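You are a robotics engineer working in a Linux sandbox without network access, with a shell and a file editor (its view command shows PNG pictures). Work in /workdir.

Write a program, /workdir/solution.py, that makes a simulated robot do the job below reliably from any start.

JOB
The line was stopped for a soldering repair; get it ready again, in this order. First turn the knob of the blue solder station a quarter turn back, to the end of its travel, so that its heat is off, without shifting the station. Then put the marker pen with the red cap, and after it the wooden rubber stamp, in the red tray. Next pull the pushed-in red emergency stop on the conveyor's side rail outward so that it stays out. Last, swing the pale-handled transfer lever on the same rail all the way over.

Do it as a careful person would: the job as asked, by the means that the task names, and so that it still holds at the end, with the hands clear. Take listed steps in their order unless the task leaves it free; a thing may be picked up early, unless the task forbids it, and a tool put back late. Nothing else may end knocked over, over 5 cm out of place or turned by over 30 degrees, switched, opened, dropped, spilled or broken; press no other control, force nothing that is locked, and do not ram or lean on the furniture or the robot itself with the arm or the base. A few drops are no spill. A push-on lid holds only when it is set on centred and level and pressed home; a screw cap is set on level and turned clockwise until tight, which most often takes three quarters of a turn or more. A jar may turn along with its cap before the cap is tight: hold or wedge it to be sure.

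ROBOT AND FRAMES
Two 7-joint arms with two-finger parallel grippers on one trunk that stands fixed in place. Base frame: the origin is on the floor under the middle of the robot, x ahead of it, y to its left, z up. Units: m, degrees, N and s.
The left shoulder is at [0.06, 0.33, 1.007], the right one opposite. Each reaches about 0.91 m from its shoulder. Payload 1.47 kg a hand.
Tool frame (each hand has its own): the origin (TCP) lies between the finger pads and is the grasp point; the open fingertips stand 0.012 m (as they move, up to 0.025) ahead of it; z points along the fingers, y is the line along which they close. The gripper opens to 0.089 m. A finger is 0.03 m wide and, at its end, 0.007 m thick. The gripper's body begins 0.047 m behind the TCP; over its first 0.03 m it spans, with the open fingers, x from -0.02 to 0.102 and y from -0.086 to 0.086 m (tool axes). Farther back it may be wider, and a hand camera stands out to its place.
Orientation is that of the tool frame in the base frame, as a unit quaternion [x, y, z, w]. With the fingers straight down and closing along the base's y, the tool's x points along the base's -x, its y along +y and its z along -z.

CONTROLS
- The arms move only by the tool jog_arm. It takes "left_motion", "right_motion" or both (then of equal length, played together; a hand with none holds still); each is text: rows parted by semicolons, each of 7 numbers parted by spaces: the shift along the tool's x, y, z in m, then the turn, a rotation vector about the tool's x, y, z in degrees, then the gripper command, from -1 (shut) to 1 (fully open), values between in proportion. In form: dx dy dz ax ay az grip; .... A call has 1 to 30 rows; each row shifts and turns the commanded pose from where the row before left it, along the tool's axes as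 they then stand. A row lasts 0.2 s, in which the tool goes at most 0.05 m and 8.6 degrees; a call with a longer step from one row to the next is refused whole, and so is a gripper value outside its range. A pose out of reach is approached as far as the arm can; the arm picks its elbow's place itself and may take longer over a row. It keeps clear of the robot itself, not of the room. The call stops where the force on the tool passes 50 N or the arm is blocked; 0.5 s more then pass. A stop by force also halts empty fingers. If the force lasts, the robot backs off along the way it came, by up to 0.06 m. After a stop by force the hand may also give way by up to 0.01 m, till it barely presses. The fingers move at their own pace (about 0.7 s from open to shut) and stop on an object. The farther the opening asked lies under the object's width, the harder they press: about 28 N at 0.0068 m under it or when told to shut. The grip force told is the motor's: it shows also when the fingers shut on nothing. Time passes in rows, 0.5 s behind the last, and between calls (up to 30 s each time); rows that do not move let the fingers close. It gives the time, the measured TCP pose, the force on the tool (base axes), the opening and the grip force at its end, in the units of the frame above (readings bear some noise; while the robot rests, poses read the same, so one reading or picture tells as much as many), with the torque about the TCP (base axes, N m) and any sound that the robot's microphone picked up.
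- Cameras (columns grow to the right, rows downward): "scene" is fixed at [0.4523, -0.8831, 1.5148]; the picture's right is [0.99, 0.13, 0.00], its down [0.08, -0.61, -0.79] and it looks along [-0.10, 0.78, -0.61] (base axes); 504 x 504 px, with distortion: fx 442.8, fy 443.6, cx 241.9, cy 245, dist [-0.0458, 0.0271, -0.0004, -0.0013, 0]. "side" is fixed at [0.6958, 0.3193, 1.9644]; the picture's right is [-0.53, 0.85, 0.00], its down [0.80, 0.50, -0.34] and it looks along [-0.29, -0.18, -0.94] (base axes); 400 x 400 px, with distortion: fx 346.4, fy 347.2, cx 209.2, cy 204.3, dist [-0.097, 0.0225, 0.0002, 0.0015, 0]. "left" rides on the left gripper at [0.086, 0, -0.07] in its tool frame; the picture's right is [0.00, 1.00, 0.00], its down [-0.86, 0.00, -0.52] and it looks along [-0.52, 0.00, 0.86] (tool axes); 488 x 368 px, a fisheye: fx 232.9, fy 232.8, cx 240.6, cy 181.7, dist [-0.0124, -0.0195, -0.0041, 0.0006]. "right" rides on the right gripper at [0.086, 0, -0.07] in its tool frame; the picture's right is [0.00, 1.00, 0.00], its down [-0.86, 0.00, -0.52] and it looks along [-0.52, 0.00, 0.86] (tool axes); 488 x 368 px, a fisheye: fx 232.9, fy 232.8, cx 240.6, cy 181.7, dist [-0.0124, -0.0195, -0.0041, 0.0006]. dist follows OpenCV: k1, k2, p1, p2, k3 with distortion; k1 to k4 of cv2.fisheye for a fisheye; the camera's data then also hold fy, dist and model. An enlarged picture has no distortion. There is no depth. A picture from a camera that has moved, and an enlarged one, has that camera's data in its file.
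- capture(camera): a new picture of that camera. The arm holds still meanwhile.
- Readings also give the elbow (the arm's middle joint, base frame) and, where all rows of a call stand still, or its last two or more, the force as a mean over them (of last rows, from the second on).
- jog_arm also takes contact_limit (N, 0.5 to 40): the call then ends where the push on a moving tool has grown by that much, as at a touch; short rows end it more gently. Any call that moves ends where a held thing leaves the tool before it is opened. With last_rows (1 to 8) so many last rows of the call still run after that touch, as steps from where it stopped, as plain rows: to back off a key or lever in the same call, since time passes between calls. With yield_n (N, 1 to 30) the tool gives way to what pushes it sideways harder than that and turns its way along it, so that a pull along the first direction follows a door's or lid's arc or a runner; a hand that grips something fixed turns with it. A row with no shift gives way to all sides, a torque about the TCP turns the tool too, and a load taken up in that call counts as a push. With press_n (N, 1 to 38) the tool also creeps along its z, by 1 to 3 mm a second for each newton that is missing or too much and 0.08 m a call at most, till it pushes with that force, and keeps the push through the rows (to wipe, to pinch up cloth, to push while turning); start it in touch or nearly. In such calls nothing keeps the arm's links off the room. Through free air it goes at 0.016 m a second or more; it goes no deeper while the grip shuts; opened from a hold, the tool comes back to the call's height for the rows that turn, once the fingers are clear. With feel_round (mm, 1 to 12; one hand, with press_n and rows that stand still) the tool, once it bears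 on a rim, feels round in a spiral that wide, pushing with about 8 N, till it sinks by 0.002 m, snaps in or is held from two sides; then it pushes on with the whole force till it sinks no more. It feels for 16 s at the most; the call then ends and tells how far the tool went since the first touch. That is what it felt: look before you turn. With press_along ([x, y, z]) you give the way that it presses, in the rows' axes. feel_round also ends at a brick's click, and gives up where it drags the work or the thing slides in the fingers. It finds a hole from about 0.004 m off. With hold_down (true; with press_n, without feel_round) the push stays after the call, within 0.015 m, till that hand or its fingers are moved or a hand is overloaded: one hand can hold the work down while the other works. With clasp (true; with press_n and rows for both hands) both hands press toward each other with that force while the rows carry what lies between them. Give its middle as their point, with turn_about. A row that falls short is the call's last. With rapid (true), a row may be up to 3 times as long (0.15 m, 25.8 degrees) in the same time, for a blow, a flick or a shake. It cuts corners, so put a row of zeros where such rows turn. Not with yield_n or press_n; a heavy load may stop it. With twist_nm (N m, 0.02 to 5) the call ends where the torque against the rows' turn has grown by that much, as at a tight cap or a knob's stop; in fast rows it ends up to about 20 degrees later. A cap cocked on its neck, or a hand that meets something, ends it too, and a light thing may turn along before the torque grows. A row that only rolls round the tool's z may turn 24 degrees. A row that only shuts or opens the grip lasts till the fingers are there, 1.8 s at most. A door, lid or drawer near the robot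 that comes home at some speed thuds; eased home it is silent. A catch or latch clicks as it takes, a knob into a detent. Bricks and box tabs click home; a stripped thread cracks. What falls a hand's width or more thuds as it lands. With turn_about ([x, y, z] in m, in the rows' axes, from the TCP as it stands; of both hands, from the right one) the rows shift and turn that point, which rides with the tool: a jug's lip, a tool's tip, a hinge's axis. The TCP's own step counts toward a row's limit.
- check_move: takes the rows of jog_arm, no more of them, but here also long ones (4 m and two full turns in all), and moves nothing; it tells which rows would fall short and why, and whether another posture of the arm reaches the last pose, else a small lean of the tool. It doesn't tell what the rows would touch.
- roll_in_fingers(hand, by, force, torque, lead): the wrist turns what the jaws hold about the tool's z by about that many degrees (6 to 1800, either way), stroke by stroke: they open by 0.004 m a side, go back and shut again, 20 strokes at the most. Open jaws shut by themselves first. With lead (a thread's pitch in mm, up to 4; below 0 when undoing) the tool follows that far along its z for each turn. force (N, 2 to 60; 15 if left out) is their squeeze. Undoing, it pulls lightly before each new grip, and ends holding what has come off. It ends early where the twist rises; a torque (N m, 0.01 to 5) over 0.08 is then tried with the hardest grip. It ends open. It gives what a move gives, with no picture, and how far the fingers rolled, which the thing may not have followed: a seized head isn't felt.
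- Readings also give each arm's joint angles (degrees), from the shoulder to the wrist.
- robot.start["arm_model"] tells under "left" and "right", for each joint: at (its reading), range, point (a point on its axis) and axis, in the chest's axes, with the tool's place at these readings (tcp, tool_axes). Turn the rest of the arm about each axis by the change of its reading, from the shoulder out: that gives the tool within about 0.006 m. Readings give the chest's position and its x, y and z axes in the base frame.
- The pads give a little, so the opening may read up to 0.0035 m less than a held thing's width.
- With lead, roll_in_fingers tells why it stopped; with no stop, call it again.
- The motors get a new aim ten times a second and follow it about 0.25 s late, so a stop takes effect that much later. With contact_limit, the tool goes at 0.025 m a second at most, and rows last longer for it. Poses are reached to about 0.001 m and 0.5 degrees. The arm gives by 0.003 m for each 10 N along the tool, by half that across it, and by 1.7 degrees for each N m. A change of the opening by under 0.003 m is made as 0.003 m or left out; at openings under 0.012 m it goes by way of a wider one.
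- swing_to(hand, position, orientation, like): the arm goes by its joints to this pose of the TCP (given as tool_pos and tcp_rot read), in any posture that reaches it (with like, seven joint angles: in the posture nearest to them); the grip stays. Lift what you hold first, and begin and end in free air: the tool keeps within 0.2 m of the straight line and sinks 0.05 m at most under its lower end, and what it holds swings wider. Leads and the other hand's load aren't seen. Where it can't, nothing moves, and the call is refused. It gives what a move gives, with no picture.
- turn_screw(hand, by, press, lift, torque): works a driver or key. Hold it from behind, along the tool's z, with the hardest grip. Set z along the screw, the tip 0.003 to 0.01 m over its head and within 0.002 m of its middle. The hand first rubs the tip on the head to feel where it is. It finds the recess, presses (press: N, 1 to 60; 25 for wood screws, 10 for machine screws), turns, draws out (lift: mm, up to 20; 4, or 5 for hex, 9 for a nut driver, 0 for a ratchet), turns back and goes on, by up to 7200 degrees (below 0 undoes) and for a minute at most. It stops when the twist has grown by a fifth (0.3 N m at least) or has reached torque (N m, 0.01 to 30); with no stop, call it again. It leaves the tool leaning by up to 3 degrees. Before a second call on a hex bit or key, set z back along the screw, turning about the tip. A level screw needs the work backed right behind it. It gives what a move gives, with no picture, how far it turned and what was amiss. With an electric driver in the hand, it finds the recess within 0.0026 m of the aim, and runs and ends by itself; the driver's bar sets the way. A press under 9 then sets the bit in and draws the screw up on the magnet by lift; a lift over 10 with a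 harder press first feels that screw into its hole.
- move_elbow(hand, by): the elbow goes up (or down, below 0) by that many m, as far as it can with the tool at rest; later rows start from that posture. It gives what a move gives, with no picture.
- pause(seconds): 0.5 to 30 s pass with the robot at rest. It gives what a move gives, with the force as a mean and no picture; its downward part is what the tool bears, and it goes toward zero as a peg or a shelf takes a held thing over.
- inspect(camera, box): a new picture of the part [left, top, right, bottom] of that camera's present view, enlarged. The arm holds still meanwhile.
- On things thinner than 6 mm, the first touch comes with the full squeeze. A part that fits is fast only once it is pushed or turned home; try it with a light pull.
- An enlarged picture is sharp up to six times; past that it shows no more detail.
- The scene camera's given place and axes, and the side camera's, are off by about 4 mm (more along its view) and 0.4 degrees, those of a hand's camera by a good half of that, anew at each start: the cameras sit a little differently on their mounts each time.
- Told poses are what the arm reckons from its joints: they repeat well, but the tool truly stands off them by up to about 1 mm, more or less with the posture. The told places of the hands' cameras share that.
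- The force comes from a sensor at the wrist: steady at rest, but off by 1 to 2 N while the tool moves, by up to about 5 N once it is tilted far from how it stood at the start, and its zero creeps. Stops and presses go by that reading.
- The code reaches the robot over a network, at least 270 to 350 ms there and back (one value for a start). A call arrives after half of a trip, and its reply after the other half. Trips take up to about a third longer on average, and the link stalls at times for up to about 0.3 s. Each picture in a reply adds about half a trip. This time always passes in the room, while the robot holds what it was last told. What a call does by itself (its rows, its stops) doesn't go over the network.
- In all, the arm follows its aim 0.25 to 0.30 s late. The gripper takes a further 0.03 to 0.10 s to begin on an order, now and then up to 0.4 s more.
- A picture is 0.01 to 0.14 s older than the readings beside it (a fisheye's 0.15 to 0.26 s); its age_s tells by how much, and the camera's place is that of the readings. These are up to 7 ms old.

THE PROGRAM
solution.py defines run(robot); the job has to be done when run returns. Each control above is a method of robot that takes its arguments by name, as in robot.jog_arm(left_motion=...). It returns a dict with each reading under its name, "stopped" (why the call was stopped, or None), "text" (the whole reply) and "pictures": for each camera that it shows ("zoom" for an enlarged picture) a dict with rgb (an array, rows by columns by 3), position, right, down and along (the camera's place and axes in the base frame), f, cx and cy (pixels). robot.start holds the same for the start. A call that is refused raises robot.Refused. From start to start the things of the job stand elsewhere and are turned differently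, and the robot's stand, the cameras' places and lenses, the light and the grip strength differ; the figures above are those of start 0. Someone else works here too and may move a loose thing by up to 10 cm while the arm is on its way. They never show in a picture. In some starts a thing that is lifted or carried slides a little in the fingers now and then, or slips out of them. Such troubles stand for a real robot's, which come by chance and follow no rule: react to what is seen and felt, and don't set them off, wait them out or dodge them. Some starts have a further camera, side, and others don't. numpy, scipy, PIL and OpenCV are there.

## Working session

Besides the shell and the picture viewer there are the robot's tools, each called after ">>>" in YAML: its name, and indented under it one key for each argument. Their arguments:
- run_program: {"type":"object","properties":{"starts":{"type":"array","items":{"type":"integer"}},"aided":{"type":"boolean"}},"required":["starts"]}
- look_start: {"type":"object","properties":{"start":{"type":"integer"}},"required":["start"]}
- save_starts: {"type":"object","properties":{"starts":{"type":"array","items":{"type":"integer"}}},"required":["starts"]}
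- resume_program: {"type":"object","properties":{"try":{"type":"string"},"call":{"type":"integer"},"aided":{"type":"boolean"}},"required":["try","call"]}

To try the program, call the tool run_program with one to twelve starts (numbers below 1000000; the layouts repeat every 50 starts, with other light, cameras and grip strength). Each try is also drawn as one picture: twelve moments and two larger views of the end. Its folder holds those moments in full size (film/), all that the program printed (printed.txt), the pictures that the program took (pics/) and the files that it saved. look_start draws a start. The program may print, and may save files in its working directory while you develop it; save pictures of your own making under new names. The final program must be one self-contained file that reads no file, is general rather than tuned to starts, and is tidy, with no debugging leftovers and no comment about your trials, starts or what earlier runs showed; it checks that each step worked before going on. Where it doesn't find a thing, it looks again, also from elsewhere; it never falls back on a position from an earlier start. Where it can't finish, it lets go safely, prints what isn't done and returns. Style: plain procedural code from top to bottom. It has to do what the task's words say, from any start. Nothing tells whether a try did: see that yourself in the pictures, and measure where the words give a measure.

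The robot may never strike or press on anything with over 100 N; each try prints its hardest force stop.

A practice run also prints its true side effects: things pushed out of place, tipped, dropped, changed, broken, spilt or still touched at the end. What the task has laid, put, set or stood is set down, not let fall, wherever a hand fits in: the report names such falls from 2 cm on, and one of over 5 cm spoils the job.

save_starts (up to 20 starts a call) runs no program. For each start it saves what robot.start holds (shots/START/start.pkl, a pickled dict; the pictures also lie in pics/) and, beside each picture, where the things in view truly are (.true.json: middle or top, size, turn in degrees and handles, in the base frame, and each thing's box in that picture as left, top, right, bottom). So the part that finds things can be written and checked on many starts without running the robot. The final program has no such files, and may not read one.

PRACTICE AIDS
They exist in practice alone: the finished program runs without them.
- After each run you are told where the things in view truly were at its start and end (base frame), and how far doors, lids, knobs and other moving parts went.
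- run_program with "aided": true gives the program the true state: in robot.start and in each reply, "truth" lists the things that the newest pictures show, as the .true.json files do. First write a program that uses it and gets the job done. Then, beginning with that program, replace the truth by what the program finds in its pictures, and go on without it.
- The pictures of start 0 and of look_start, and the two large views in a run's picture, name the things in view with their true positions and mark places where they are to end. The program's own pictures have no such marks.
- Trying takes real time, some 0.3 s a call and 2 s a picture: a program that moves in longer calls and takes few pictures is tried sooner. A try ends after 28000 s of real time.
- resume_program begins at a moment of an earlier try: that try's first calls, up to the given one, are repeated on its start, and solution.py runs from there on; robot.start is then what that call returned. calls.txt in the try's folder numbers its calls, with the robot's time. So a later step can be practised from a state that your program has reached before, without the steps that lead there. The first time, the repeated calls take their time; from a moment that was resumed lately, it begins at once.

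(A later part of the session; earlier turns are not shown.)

```bash
cd /workdir && wc -l src/*.py && cat src/a_head.py src/b_see.py
```

```text
  181 src/a_head.py
  133 src/b_see.py
  142 src/c_find.py
  145 src/d_plan.py
  155 src/e_move.py
  304 src/f_tasks.py
 1060 total
"""Gets the line ready: heat off, marker and stamp into the tray, stop pulled out, lever swung over.

Things are found in the hand cameras' pictures by fitting their outlines to colour. The left hand
works on the bench, the right hand on the conveyor's rail. Lengths are in m, angles in degrees;
a pose is a pair (position, rotation matrix).
"""
from itertools import product
from types import SimpleNamespace

import cv2
import numpy as np
from scipy.spatial.transform import Rotation

X, Y, Z = LEVEL = np.eye(3)
OPEN = 0.089
BENCH_GUESS = 0.765
LIKE_ENOUGH = 0.55
SHOULDERS = {"left": np.array([0.06, 0.33, 1.007]), "right": np.array([0.06, -0.33, 1.007])}
# The middle and half-width of the square in which each hand looks for its work.
FIELDS = {"left": (np.array([0.56, 0.33, 0]), 0.47), "right": (np.array([0.31, -0.33, 0]), 0.35)}
# Where each hand looks from: the arm's bearing and reach, the camera's heading and the tool's pitch.
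VANTAGES = {"left": [(-15, 0.48, -15, 30), (-40, 0.5, -40, 15), (15, 0.55, 15, 15), (-15, 0.42, -15, 0),
                     (-10, 0.68, -10, 25)],
            "right": [(0, 0.27, -90, 0), (-35, 0.33, -90, 0), (0, 0.36, 0, 0), (-20, 0.36, -90, 20)]}
# With the elbow inward the left wrist has room to roll both ways at the knob.
KNOB_POSTURE = [60, 50, -88, 145, 80, 58, 95]


# ---------------------------------------------------------------- geometry

def turn(axis, degrees):
    """Rotation matrix about a unit axis."""
    x, y, z = axis
    cross = np.array([[0.0, -z, y], [z, 0.0, -x], [-y, x, 0.0]])
    angle = np.radians(degrees)
    return LEVEL + np.sin(angle) * cross + (1 - np.cos(angle)) * cross @ cross


def turn_between(first, second):
    """Rotation vector (degrees, base axes) from one orientation to another."""
    return Rotation.from_matrix(second @ first.T).as_rotvec(degrees=True)


def facing(heading, pitch=0):
    """Tool orientation with the camera toward heading and the fingers down, tipped that way by pitch."""
    return turn(Z, heading) @ turn(Y, -pitch) @ turn(X, 180)


def wrap(degrees):
    return (degrees + 180) % 360 - 180


def bearing(vector):
    return np.degrees(np.arctan2(vector[1], vector[0]))


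def length(vector):
    return float(np.sqrt(vector @ vector))


def outward(pose, points):
    """Points of a pose's own frame in the base frame."""
    return pose[0] + points @ pose[1].T


def inward(pose, points):
    """Base-frame points in a pose's own frame."""
    return (points - pose[0]) @ pose[1]


def chain(frame, pose):
    """A pose that is given in a frame's own axes, in the base frame."""
    return outward(frame, pose[0]), frame[1] @ pose[1]


def relative(frame, pose):
    """A base-frame pose in a frame's own axes."""
    return inward(frame, pose[0]), frame[1].T @ pose[1]


def backed(pose, distance):
    """A tool pose drawn back along the fingers."""
    return pose[0] - distance * pose[1][:, 2], pose[1]


def raised(pose, height):
    return pose[0] + height * Z, pose[1]


def block(xs, ys, zs):
    return np.array(list(product(xs, ys, zs)), float)


def lathe(axis, profile):
    """Rings round the x or z axis; the profile lists (place along the axis, radius)."""
    angles = np.linspace(0, 2 * np.pi, 20, endpoint=False)
    ring = np.outer(np.cos(angles), Y) + np.outer(np.sin(angles), np.cross(axis, Y))
    return np.vstack([along * axis + radius * ring for along, radius in profile])


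# ---------------------------------------------------------------- the things, as convex coloured parts
# A part is (colour, points); a flat one also gives the side from which it can be seen.

# Origin on the bench under the knob's foot, x pointing into the front panel.
STATION = [("blue", block((0.002, 0.14), (-0.148, -0.0685), (0, 0.03))),
           ("yellow", block((0.009, 0.0675), (-0.142, -0.0825), (0.03, 0.034))),
           ("blue", block((0.0015, 0.1425), (-0.056, 0.056), (0.002, 0.084)))]
IRON_HOLDER = block((0.035, 0.125), (-0.153, -0.09), (0, 0.135))
# Origin at the knob's foot.
KNOB_HEIGHT, KNOB_LENGTH, KNOB_WIDTH, KNOB_OFF = 0.028, 0.018, 0.0255, 2.5
KNOB = lathe(X, [(-0.0166, 0.0112), (-0.0158, 0.012), (-0.0015, 0.0126)])
# Origin in the middle of the underside, x along the long side.
TRAY_INSIDE, TRAY_FLOOR, TRAY_RIM = np.array([0.096, 0.066]), 0.004, 0.05
TRAY = [("red", np.vstack([block((-0.1005, 0.1005), (-0.0708, 0.0708), (0, TRAY_RIM)),
                           block((-0.1045, 0.1045), (-0.0755, 0.0755), (0.041, 0.045))]))]
TRAY_WALLS = [wall * [side, side, 1] for side in (-1, 1)
              for wall in (block((TRAY_INSIDE[0], 0.105), (-0.076, 0.076), (0, TRAY_RIM)),
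                           block((-0.105, 0.105), (TRAY_INSIDE[1], 0.076), (0, TRAY_RIM)))]
# Origin in the middle, x toward the cap.
MARKER = [("red", lathe(X, [(-0.0675, 0.008), (-0.06, 0.008)])),
          ("red", lathe(X, [(0.021, 0.009), (0.064, 0.009), (0.0675, 0.006)])),
          ("white", lathe(X, [(along, 0.0082) for along in (-0.06, -0.04, -0.02, 0, 0.019)]))]
# Origin in the middle of the rubber, x along the block, z up the handle.
STAMP = [("wood", block(np.linspace(-0.0302, 0.0302, 7), (-0.015, 0, 0.015), (0.003, 0.02))),
         ("wood", lathe(Z, [(0.02, 0.0076), (0.04, 0.0076)])),
         ("wood", lathe(Z, [(0.039, 0.0076), (0.054, 0.0155), (0.066, 0.0155), (0.076, 0.008)])),
         ("label", block((-0.0235, 0.0235), (-0.0153,), (0.008, 0.018)), -Y),
         ("rubber", block((-0.0285, 0.0285), (-0.0138, 0.0138), (0.003, 0)), -Z)]
# Origin in the middle of the cap's top, x along the rail.
STOP_TRAVEL, STOP_WIDTH = 0.012, 0.054
STOP = [("red", np.vstack([block((-0.044, 0.044), (-0.022, 0.022), (0,)),
                           block((-0.043, 0.043), (-0.0275, 0.0275), (-0.005, -0.0185))])),
        ("red", block((-0.0525, -0.047), (-0.0205, 0.0205), (-0.006, -0.0475))),
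        ("red", block((0.047, 0.0525), (-0.0205, 0.0205), (-0.006, -0.0475)))]
# Origin on the pivot, z up the lever.
LEVER_THROW, LEVER_GRIP, LEVER_WIDTH = 50, 0.168, 0.029
LEVER = [("pale blue", lathe(Z, [(0.088, 0.0125), (0.168, 0.0125)])),
         ("pale blue", lathe(Z, [(0.168, 0.0145), (0.186, 0.0145)]))]


def fingertip(opening):
    """How far ahead of the TCP the fingertips stand."""
    return np.sqrt(0.055 ** 2 - (opening / 2 - 0.009) ** 2) - 0.03


def finger_pieces(opening):
    """Corners (y, z) of a finger's pad and of its linkage, in the tool frame."""
    half, tip = opening / 2, fingertip(opening)
    return ([(half, tip), (half + 0.007, tip), (half + 0.012, tip - 0.02), (half + 0.012, tip - 0.045),
             (half, tip - 0.04)],
            [(half + 0.004, tip - 0.04), (half + 0.018, tip - 0.04), (0.054 + 0.5 * half, -0.058), (half, -0.058)])


def kind(parts, size, rests, telltales, solids=None, yaws=range(0, 360, 15)):
    """What is known of a thing: its parts, the half-width of a view that holds it, its ways of resting
    (orientation, origin's height over the bench), its tell-tale patches (colour, middle, area range),
    the boxes that the hand must keep clear of, and the turns about the vertical to try."""
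    outlines = [part[1] for part in parts]
    return SimpleNamespace(parts=parts, size=size, rests=rests, telltales=telltales, yaws=yaws,
                           points=np.vstack(outlines),
                           lows=np.array([points.min(axis=0) for points in solids or outlines]),
                           highs=np.array([points.max(axis=0) for points in solids or outlines]))


KINDS = {
    "solder station": kind(STATION, 0.26, [(LEVEL, 0)], [("yellow", (0.038, -0.112, 0.033), 0.0008, 0.007)],
                           solids=[STATION[0][1], STATION[2][1], IRON_HOLDER, KNOB + KNOB_HEIGHT * Z]),
    "tray": kind(TRAY, 0.2, [(LEVEL, 0)], [("red", (0, 0, 0.035), 0.006, 0.09)], solids=TRAY_WALLS,
                 yaws=range(0, 180, 15)),
    "marker": kind(MARKER, 0.13, [(LEVEL, 0.009)],
                   [("red", (0.044, 0, 0), 0.0003, 0.0025), ("white", (-0.02, 0, 0), 0.0005, 0.003)]),
    "stamp": kind(STAMP, 0.1, [(LEVEL, 0), (turn(X, 90), 0.0155), (turn(X, -90), 0.0155),
                               (turn(Y, 104), 0.03), (turn(Y, -104), 0.03)],
                  [("wood", (0, 0, along), 0.0007, 0.009) for along in (0.032, 0.044, 0.056)]),
    "emergency stop": kind(STOP, 0.11, [(LEVEL, 0.02)], [("red", (0, 0, -0.01), 0.002, 0.016)],
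                           yaws=range(0, 180, 15)),
    "lever": kind(LEVER, 0.13, [(LEVEL, -0.065)], [("pale blue", (0, 0, 0.14), 0.0004, 0.012)], yaws=[0]),
}
ON_BENCH = ("solder station", "tray", "marker", "stamp")
# For the things to be carried: their width at the grip, their long axis and the points to take them by.
HANDLES = {"marker": (0.017, X, [0 * X, 0.02 * X, -0.02 * X]), "stamp": (0.031, Z, [0.059 * Z])}

# ---------------------------------------------------------------- seeing

def project(picture, points):
    """Pixels of base-frame points in a hand camera's picture, fisheye or enlarged."""
    axes = np.array([picture["right"], picture["down"], picture["along"]])
    x, y, z = np.moveaxis((points - picture["position"]) @ axes.T, -1, 0)
    if picture.get("model") == "fisheye":
        radius = np.hypot(x, y) + 1e-9
        angle = np.arctan2(radius, z)
        scale = angle * np.polyval([*picture["dist"][::-1], 1], angle ** 2) / radius
    else:
        scale = 1 / np.maximum(z, 1e-6)
    return (picture["f"] * x * scale + picture["cx"],
            picture.get("fy", picture["f"]) * y * scale + picture["cy"])


def ramp(value, edge, width):
    """From -1 well below the edge to 1 well above it."""
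    return np.clip((value - edge) / width, -1, 1)


def colour_evidence(rgb):
    """For each colour, how far each pixel speaks for it (1) or against it (-1)."""
    logs = np.log(rgb + 0.02)
    warm, golden = logs[..., 0] - logs[..., 1], logs[..., 1] - logs[..., 2]
    tint, bright = warm + golden, rgb.max(axis=2)
    rules = {
        "red": [np.maximum(ramp(warm, 0.45, 0.15), ramp((warm - golden) * bright, 0.22, 0.08)),
                ramp(-golden, -0.35, 0.1)],
        "blue": [ramp(-tint, 0.1, 0.1), ramp(-golden, 0.05, 0.05)],
        "yellow": [ramp(golden, 0.5, 0.15), ramp(-warm, -0.35, 0.1)],
        "wood": [ramp(tint, 0.28, 0.06), ramp(golden, 0.13, 0.04), ramp(-golden, -0.5, 0.1),
                 ramp(-warm, -0.55, 0.1)],
        "white": [ramp(-golden, -0.06, 0.035), ramp(tint, -0.15, 0.05), ramp(-warm, -0.4, 0.15),
                  ramp(bright, 0.55, 0.15)],
        "pale blue": [np.maximum(ramp(-warm * bright, 0.035, 0.02), ramp(-tint, 0.01, 0.02) - 2 * (bright < 1)),
                      ramp(tint, -0.35, 0.08), ramp(bright, 0.48, 0.1)],
    }
    evidence = {name: np.min(terms, axis=0) for name, terms in rules.items()}
    return {**evidence, "label": np.minimum(0, -evidence["wood"]), "rubber": np.minimum(0, evidence["red"])}


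def plan_view(picture, centre, reach, size=200):
    """The picture laid onto the level plane through centre, as colour evidence; rows run along x."""
    step = 2 * reach / size
    offsets = (np.arange(size) - (size - 1) / 2) * step
    columns, rows = project(picture, centre + offsets[:, None, None] * X + offsets[None, :, None] * Y)
    columns, rows = columns.astype(np.float32), rows.astype(np.float32)
    evidence = colour_evidence(cv2.remap(picture["balanced"], columns, rows, cv2.INTER_LINEAR))
    known = cv2.remap(picture["free"], columns, rows, cv2.INTER_NEAREST)
    return SimpleNamespace(eye=picture["position"], centre=centre, step=step, size=size, known=known,
                           evidence={name: value * known for name, value in evidence.items()})


def paint(view, parts, pose):
    """Picture of a thing at a pose in a plan view: each pixel holds the number of its part, or 0."""
    labels = np.zeros((view.size, view.size), np.uint8)
    for number, (_, points, *side) in enumerate(parts, 1):
        if side and (inward(pose, view.eye) - points[0]) @ side[0] < 0:
            continue
        rays = outward(pose, points) - view.eye
        scale = (view.centre[2] - view.eye[2]) / np.minimum(rays[:, 2:], -0.005)
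        spots = (view.eye + rays * scale - view.centre)[:, 1::-1] / view.step + (view.size - 1) / 2
        hull = cv2.convexHull(np.round(np.clip(spots, -2000, 2000) * 16).astype(np.int32))
        cv2.fillConvexPoly(labels, hull, number, shift=4)
    return labels


def gain(views, parts, pose):
    """Area of the right colour less area of the wrong colour under a thing's outline."""
    total = 0.0
    for view in views:
        labels = paint(view, parts, pose)
        for number, part in enumerate(parts, 1):
            total += float(view.evidence[part[0]][labels == number].sum()) * view.step ** 2
    return total


def likeness(views, parts, pose):
    """How well a thing explains its poorest view: each colour fills its parts and ends at them."""
    colours, marks = [part[0] for part in parts if len(part) == 2], []
    for view in views:
        labels = paint(view, parts, pose)
        inside = (labels > 0).astype(np.uint8)
        near, far = (cv2.dilate(inside, np.ones((width, width), np.uint8)) for width in (7, 19))
        border = (far > near) & (view.known > 0)
        if view.known[inside > 0].sum() <= 0.5 * inside.sum() or not border.any():
            return -1.0
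        for colour in set(colours):
            numbers = [number for number, part in enumerate(parts, 1) if part[0] == colour]
            area = np.isin(labels, numbers)
            shown = view.evidence[colour][area & (view.known > 0)]
            marks.append(float(np.mean(shown > 0)) if len(shown) > 0.3 * area.sum() else 0.0)
        marks.append(1 - float(np.mean(view.evidence[colours[-1]][border] > 0)))
    return min(marks)


def climb(score, start, steps, rounds=5):
    """Pattern search for the values with the highest score; a step of 0 keeps that value."""
    best, steps = np.array(start, float), np.array(steps, float)
    top = score(best)
    for _ in range(rounds):
        for _ in range(25):
            before = best
            for move in np.diag(steps)[steps > 0]:
                for trial in (best + move, best - move):
                    value = score(trial)
                    if value > top:
                        best, top = trial, value
                        break
            if best is before:
                break
            onward = 2 * best - before
            value = score(onward)
            if value > top:
                best, top = onward, value
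        steps /= 2
    return best


def refine(views, parts, pose, steps):
    """The pose nearby that fits the views best; steps are for x, y, z and the turn about the vertical."""
    pivot = outward(pose, np.vstack([part[1] for part in parts]).mean(axis=0))

    def moved(change):
        rotation = turn(Z, change[3])
        return pivot + change[:3] + rotation @ (pose[0] - pivot), rotation @ pose[1]

    reluctance = np.array([1e-3, 1e-3, 1e-3, 1e-6])
    return moved(climb(lambda change: gain(views, parts, moved(change)) - reluctance @ np.abs(change),
                       np.zeros(4), steps))
```

```bash
cd /workdir && cat src/c_find.py src/d_plan.py
```

```text
def patches(view, colour, smallest, largest):
    """Middles of the patches of a colour whose area is within bounds, the largest first."""
    mask = cv2.morphologyEx((view.evidence[colour] > 0).astype(np.uint8), cv2.MORPH_OPEN, np.ones((2, 2)))
    _, _, stats, middles = cv2.connectedComponentsWithStats(mask)
    areas = stats[:, cv2.CC_STAT_AREA] * view.step ** 2
    offsets = (middles[:, ::-1] - view.size / 2) * view.step
    return [view.centre + [*offsets[index], 0] for index in np.argsort(-areas)
            if index > 0 and smallest < areas[index] < largest][:5]


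def spot(picture, name, rig, expected, reach):
    """Pose of the named thing within reach of the expected one, or None if the picture doesn't show it."""
    thing = KINDS[name]

    def merit(pose):
        return gain(views, thing.parts, pose) * (1 + 0.025 * np.trace(pose[1].T @ expected[1]))

    height = rig.bench + thing.rests[0][1] + thing.telltales[0][1][2]
    wide = plan_view(picture, np.array([*expected[0][:2], height]), reach, int(reach / 0.0015))
    best, best_score = None, 0.0
    for colour, middle, smallest, largest in thing.telltales:
        for point in patches(wide, colour, smallest, largest):
            views = [plan_view(picture, point, thing.size)]
            surface = surface_under(rig, point) if name in HANDLES else rig.bench
            fits = []
            for rest, lift in thing.rests:
                ray = point - picture["position"]
                anchor = point + ray * (surface + lift + rest[2] @ middle - point[2]) / ray[2]
                rotations = [turn(Z, yaw) @ rest for yaw in thing.yaws]
                guesses = [(anchor - rotation @ middle, rotation) for rotation in rotations]
                fits += [refine(views, thing.parts, guess, (0.008, 0.008, 0, 8))
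                         for guess in sorted(guesses, key=merit)[-3:]]
            pose = max(fits, key=merit)
            mark = likeness(views, thing.parts, pose)
            if mark > LIKE_ENOUGH and mark ** 2 * merit(pose) > best_score:
                best, best_score = pose, mark ** 2 * merit(pose)
    return best


def views_of(pictures, name, pose):
    thing = KINDS[name]
    return [plan_view(picture, outward(pose, np.array(thing.telltales[0][1])), thing.size) for picture in pictures]


def confirm(pictures, name, pose, steps=(0.003, 0.003, 0, 2)):
    """The thing's pose refined from where it is believed to be, or None if it isn't seen there."""
    views, parts = views_of(pictures, name, pose), KINDS[name].parts
    fit = refine(views, parts, pose, steps)
    stayed = length(fit[0] - pose[0]) < 0.02 and length(turn_between(pose[1], fit[1])) < 20
    return fit if stayed and likeness(views, parts, fit) > LIKE_ENOUGH else None


def finger_contrast(picture, brightness, tool, offset):
    """How sharply the open fingertips' edges show where a camera this far off its place would see them."""
    shares = np.linspace(0.1, 0.9, 10)[:, None]
    total = 0.0
    for side in (-1, 1):
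        corners = np.array([[0.015, 0.0524, -0.0044], [0.015, 0.0524, 0.0116], [0.015, 0.0448, 0.0116],
                            [-0.015, 0.0448, 0.0116], [-0.015, 0.0448, -0.0164]]) * [1, side, 1]
        edges = np.array([first + shares * (second - first) for first, second in zip(corners, corners[1:])])
        pixels = np.stack(project(picture, outward(tool, edges - offset)), axis=-1)
        along = np.gradient(pixels, axis=1)
        across = 1.2 * side * along[..., ::-1] * [-1, 1] / np.linalg.norm(along, axis=2, keepdims=True)
        outer, inner = (cv2.remap(brightness, (pixels + sign * across).astype(np.float32), None,
                                  cv2.INTER_LINEAR) for sign in (1, -1))
        total += float(np.mean(outer - inner))
    return total


def calibrate(picture, tool):
    """A hand camera's true offset on its mount, from the open fingertips, and its white, from the gripper."""
    rgb = picture["rgb"].astype(np.float32)
    brightness = cv2.GaussianBlur(rgb.max(axis=2), (0, 0), 0.8)
    grid = np.linspace(-0.006, 0.006, 9)
    first = max(block(grid, grid, grid), key=lambda offset: finger_contrast(picture, brightness, tool, offset))
    offset = climb(lambda offset: finger_contrast(picture, brightness, tool, offset), first, [0.001] * 3)
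    middle = rgb.shape[1] // 2
    white = np.median(rgb[-18:-2, middle - 50:middle + 50], axis=(0, 1))
    return SimpleNamespace(offset=offset, white=white / white.max(), middle=(picture["cx"], picture["cy"]))


def prepare(picture, tool, camera, opening):
    """Corrects the camera's place, balances the colours and masks out the gripper."""
    rgb = cv2.GaussianBlur(picture["rgb"].astype(np.float32), (0, 0), 0.6) / camera.white
    bright = rgb.max(axis=2)
    picture = {**picture, "position": picture["position"] + tool[1] @ camera.offset,
               "balanced": (rgb / np.percentile(bright[bright > 8], 70)).astype(np.float32)}
    hidden = np.zeros(bright.shape, np.uint8)
    if picture.get("model") == "fisheye":
        hidden[bright < 8] = hidden[int(picture["cy"] + 0.58 * picture["f"]):] = 1
        for piece, side in product(finger_pieces(opening), (-1, 1)):
            corners = np.array([(x, side * y, z) for x in (-0.015, 0.015) for y, z in piece])
            pixels = np.round(np.stack(project(picture, outward(tool, corners)), axis=-1)).astype(np.int32)
            cv2.fillConvexPoly(hidden, cv2.convexHull(pixels), 1)
    return {**picture, "free": 1 - cv2.dilate(hidden, np.ones((5, 5), np.uint8)).astype(np.float32)}


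def knob_contrast(picture, blue, foot, gap):
    """How much darker the inside of the knob's outline is than the outside, gap pixels to either side."""
    hull = cv2.convexHull(np.stack(project(picture, outward(foot, KNOB)), axis=-1).astype(np.float32))[:, 0]
    edges = np.roll(hull, -1, axis=0) - hull
    sizes = np.linalg.norm(edges, axis=1) + 1e-6
    across = gap * edges[:, ::-1] * [1, -1] / sizes[:, None]
    outer, inner = (cv2.remap(blue, (hull + edges / 2 + sign * across)[None].astype(np.float32), None,
                              cv2.INTER_LINEAR)[0] for sign in (1, -1))
    return float(np.average(np.clip(outer - inner, -0.5, 0.5), weights=sizes))


def fit_knob(pictures, foot):
    """Pose of the knob's foot from enlarged pictures, or None if they don't show it near that guess."""
    blues = [np.log(picture["balanced"][..., 2] + 0.02) for picture in pictures]

    def score(place, gap):
        return np.mean([knob_contrast(picture, blue, (place, foot[1]), gap)
                        for picture, blue in zip(pictures, blues)])

    grid = np.linspace(-0.006, 0.006, 7)
    place = max(foot[0] + block(grid, grid, grid), key=lambda trial: score(trial, 9))
    for gap in (6, 2.5):
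        place = climb(lambda trial: score(trial, gap), place, [gap * 0.0002] * 3)
    return (place, foot[1]) if score(place, 2.5) > 0.25 else None


def pointer_angle(picture, foot):
    """Clockwise angle of the knob's white line from straight up, or None if it doesn't show."""
    offsets = np.linspace(-0.012, 0.012, 121)
    face = block([-KNOB_LENGTH], offsets, offsets).reshape(121, 121, 3)
    pixels = np.stack(project(picture, outward(foot, face)), axis=-1).astype(np.float32)
    bright = cv2.remap(picture["balanced"].min(axis=2), pixels, None, cv2.INTER_LINEAR)
    inside = np.hypot(face[..., 1], face[..., 2]) < 0.012
    dark, light = np.percentile(bright[inside], (50, 99.3))
    count, labels = cv2.connectedComponents((inside & (bright > (dark + light) / 2)).astype(np.uint8))
    for line in sorted((face[labels == number, 1:] for number in range(1, count)), key=len, reverse=True):
        if len(line) < 100 or light < 1.8 * dark:
            break
        middle = line.mean(axis=0)
        spreads, directions = np.linalg.eigh(np.cov(line.T))
        along = directions[:, 1] * np.sign(directions[:, 1] @ middle)
        if along @ middle > max(0.004, 0.9 * length(middle)) and spreads[1] > 4 * spreads[0]:
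            return float(np.degrees(np.arctan2(-along[0], along[1])))
    return None


# ---------------------------------------------------------------- planning the left hand's work

def wrist_of(tool):
    """Where the left arm's wrist joint is for a tool pose: behind the hand, set off toward the shoulder."""
    behind, along = backed(tool, 0.246)[0], tool[1][:, 2]
    across = SHOULDERS["left"] - behind
    across -= along * (across @ along)
    return behind + 0.076 * across / length(across)


def wound(hand, tool):
    """Bearing of the arm, and how far the hand is turned from having its camera on the far side."""
    arm = bearing(backed(tool, 0.246)[0] - SHOULDERS[hand])
    return arm, wrap(bearing(tool[1][:, 0]) - arm)


def strain(tool):
    """Cost of a tool pose: it grows as the left arm nears its full stretch, its fold or its wrist's stop."""
    span, twist = length(wrist_of(tool) - SHOULDERS["left"]), abs(wound("left", tool)[1])
    if not 0.16 < span < 0.642 or twist > 150:
        return np.inf
    return max(0, span - 0.615) / 0.008 + max(0, 0.22 - span) / 0.03 + (twist / 130) ** 4


def finger_points(opening):
    """Outline of the fingers and their knuckles in the tool frame."""
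    half, tip = opening / 2, fingertip(opening)
    corners = np.array([(half, tip), (half + 0.007, tip), (half + 0.013, tip - 0.02), (half + 0.014, tip - 0.04),
                        (half + 0.018, tip - 0.048), (0.054 + 0.72 * half, -0.045), (0.056, -0.085)])
    outline = np.vstack([np.linspace(first, second, 2 + int(length(second - first) / 0.008))
                         for first, second in zip(corners, corners[1:])])
    return np.array([(x, side * y, z) for x in (-0.015, 0, 0.015) for side in (-1, 1) for y, z in outline])


HAND_BODY = np.vstack([block((-0.02, 0.02), np.linspace(-0.05, 0.05, 9), (-0.043, -0.07)),
                       block((-0.038, 0, 0.038), (-0.05, 0, 0.05), (-0.1, -0.13, -0.16, -0.19)),
                       block((-0.056,), (-0.02, 0, 0.02), (-0.078, -0.1, -0.12)),
                       block((0.04, 0.06, 0.08, 0.092, 0.104), (-0.02, 0, 0.02), (-0.06,)),
                       block((0.116,), (-0.02, 0, 0.02), (-0.07, -0.085, -0.1))])


def arm_points(tool, fingers):
    """Points on the hand and on the underside of the forearm."""
    forearm = np.linspace(wrist_of(tool), SHOULDERS["left"], 12)[:6] - 0.06 * Z
    return np.vstack([outward(tool, fingers), outward(tool, HAND_BODY), forearm])


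def distances(points, name, pose):
    """How far each point is from a thing."""
    local = inward(pose, points)[:, None]
    gaps = np.maximum(np.maximum(KINDS[name].lows - local, local - KINDS[name].highs), 0)
    return np.sqrt((gaps * gaps).sum(axis=2).min(axis=1))


def clearance(rig, points, apart_from=None):
    """Least distance of the points from the things on the bench."""
    return min(distances(points, name, rig.things[name]).min() for name in ON_BENCH if name != apart_from)


def crowding(gap, wanted):
    """Cost of leaving a smaller gap than wanted."""
    return np.inf if gap < 0.003 else 4 * max(0, 1 - gap / wanted) ** 2


def hand_crowding(rig, name, tool, fingers):
    """Cost of how near other things come to the hand on its way to or from a pose."""
    points = np.vstack([arm_points(backed(tool, distance), fingers) for distance in (0, 0.025, 0.05)])
    return crowding(clearance(rig, points, name), 0.014)


def in_tray(rig, points):
    return bool(np.all(np.abs(inward(rig.things["tray"], points)[..., :2]) < TRAY_INSIDE + 0.005))


def surface_under(rig, point):
    return rig.bench + (TRAY_FLOOR if "tray" in rig.things and in_tray(rig, point) else 0)


def grips(rig, name):
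    """Ways of taking a thing where it lies: (cost, tool pose in the thing's own frame)."""
    pose, (width, axis, points) = rig.things[name], HANDLES[name]
    axis = pose[1] @ axis
    headings = bearing(pose[1][:, 0]) + np.arange(0, 360, 30) if axis[2] > 0.9 else bearing(axis) + np.array([0, 180])
    closed, spread = finger_points(width), finger_points(width + 0.024)
    present = wound("left", rig.aim["left"])[1]
    options = []
    for point, heading, pitch in product(points, headings, (0, 10, -10, 20, -20, 28, -28, 36)):
        rotation, middle = facing(heading, pitch), outward(pose, point)
        sunk = surface_under(rig, middle) + 0.0015 - middle[2] - (closed @ rotation[2]).min()
        tool = backed((middle, rotation), max(0.005, sunk / -rotation[2, 2]))
        cost = (max(strain(tool), strain(backed(tool, 0.13))) + max(pitch / 30, -pitch / 12) + abs(point[0]) / 0.015
                + abs(wound("left", tool)[1] - present) / 150)
        if cost < np.inf:
            options.append((cost + hand_crowding(rig, name, tool, spread), relative(pose, tool)))
    return [option for option in options if option[0] < np.inf]


def berths(rig, name):
    """Places for a thing in the tray, resting as it did on the bench: (cost, the thing's pose)."""
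    tray, pose, points = rig.things["tray"], rig.things[name], KINDS[name].points
    square = bearing(tray[1][:, 0]) - bearing(pose[1][:, 0])
    floor = outward(tray, block(np.linspace(-0.06, 0.06, 13), np.linspace(-0.036, 0.036, 9), [0.01]))
    to_walls = distances(floor, "tray", tray)
    options = []
    for yaw in (0, 20, 40, 140, 160, 180, 200, 220, 320, 340) if name == "marker" else range(0, 360, 30):
        rotation = turn(Z, square + yaw) @ pose[1]
        turned = points @ rotation.T
        anchor = np.array([*(turned.min(axis=0) + turned.max(axis=0))[:2] / 2, turned[:, 2].min()])
        for place in block((-0.05, -0.03, -0.015, 0, 0.015, 0.03, 0.05), np.linspace(-0.036, 0.036, 7), [TRAY_FLOOR]):
            origin = outward(tray, place) - anchor
            if not in_tray(rig, origin + turned):
                continue
            cost = crowding(clearance(rig, origin + turned, name), 0.028) + (place[1] / 0.045) ** 4
            if name == "marker":
                room = np.minimum(to_walls, distances(floor, name, (origin, rotation))).max()
                options += [(cost + crowding(room - 0.018, 0.034) + (roll / 22) ** 2,
                             (origin, rotation @ turn(X, roll))) for roll in (0, 10, -10, 20, -20, 30, -30)]
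            else:
                options.append((cost, (origin, rotation)))
    return [option for option in options if option[0] < np.inf]


def plan(rig, name, ways):
    """The best of the ways to hold a thing, with the tool pose that sets it in the tray; None if there is none."""
    fingers = finger_points(HANDLES[name][0] + 0.013)
    floor = rig.bench + TRAY_FLOOR + 0.0005
    places = sorted(berths(rig, name), key=lambda option: option[0])
    best, least = None, np.inf
    for grip_cost, grip in sorted(ways, key=lambda option: option[0]):
        taken = wound("left", chain(rig.things[name], grip))[1]
        for place_cost, berth in places:
            cost = grip_cost + place_cost
            if cost >= least:
                break
            tool = chain(berth, grip)
            drop = max(0, floor - tool[0][2] - (fingers @ tool[1][2]).min())
            tool = raised(tool, drop)
            cost += strain(raised(tool, 0.09)) + drop / 0.008 + abs(wound("left", tool)[1] - taken) / 250
            if cost < least:
                cost += hand_crowding(rig, name, tool, fingers)
            if cost < least:
                best, least = (grip, tool), cost
    return best
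```

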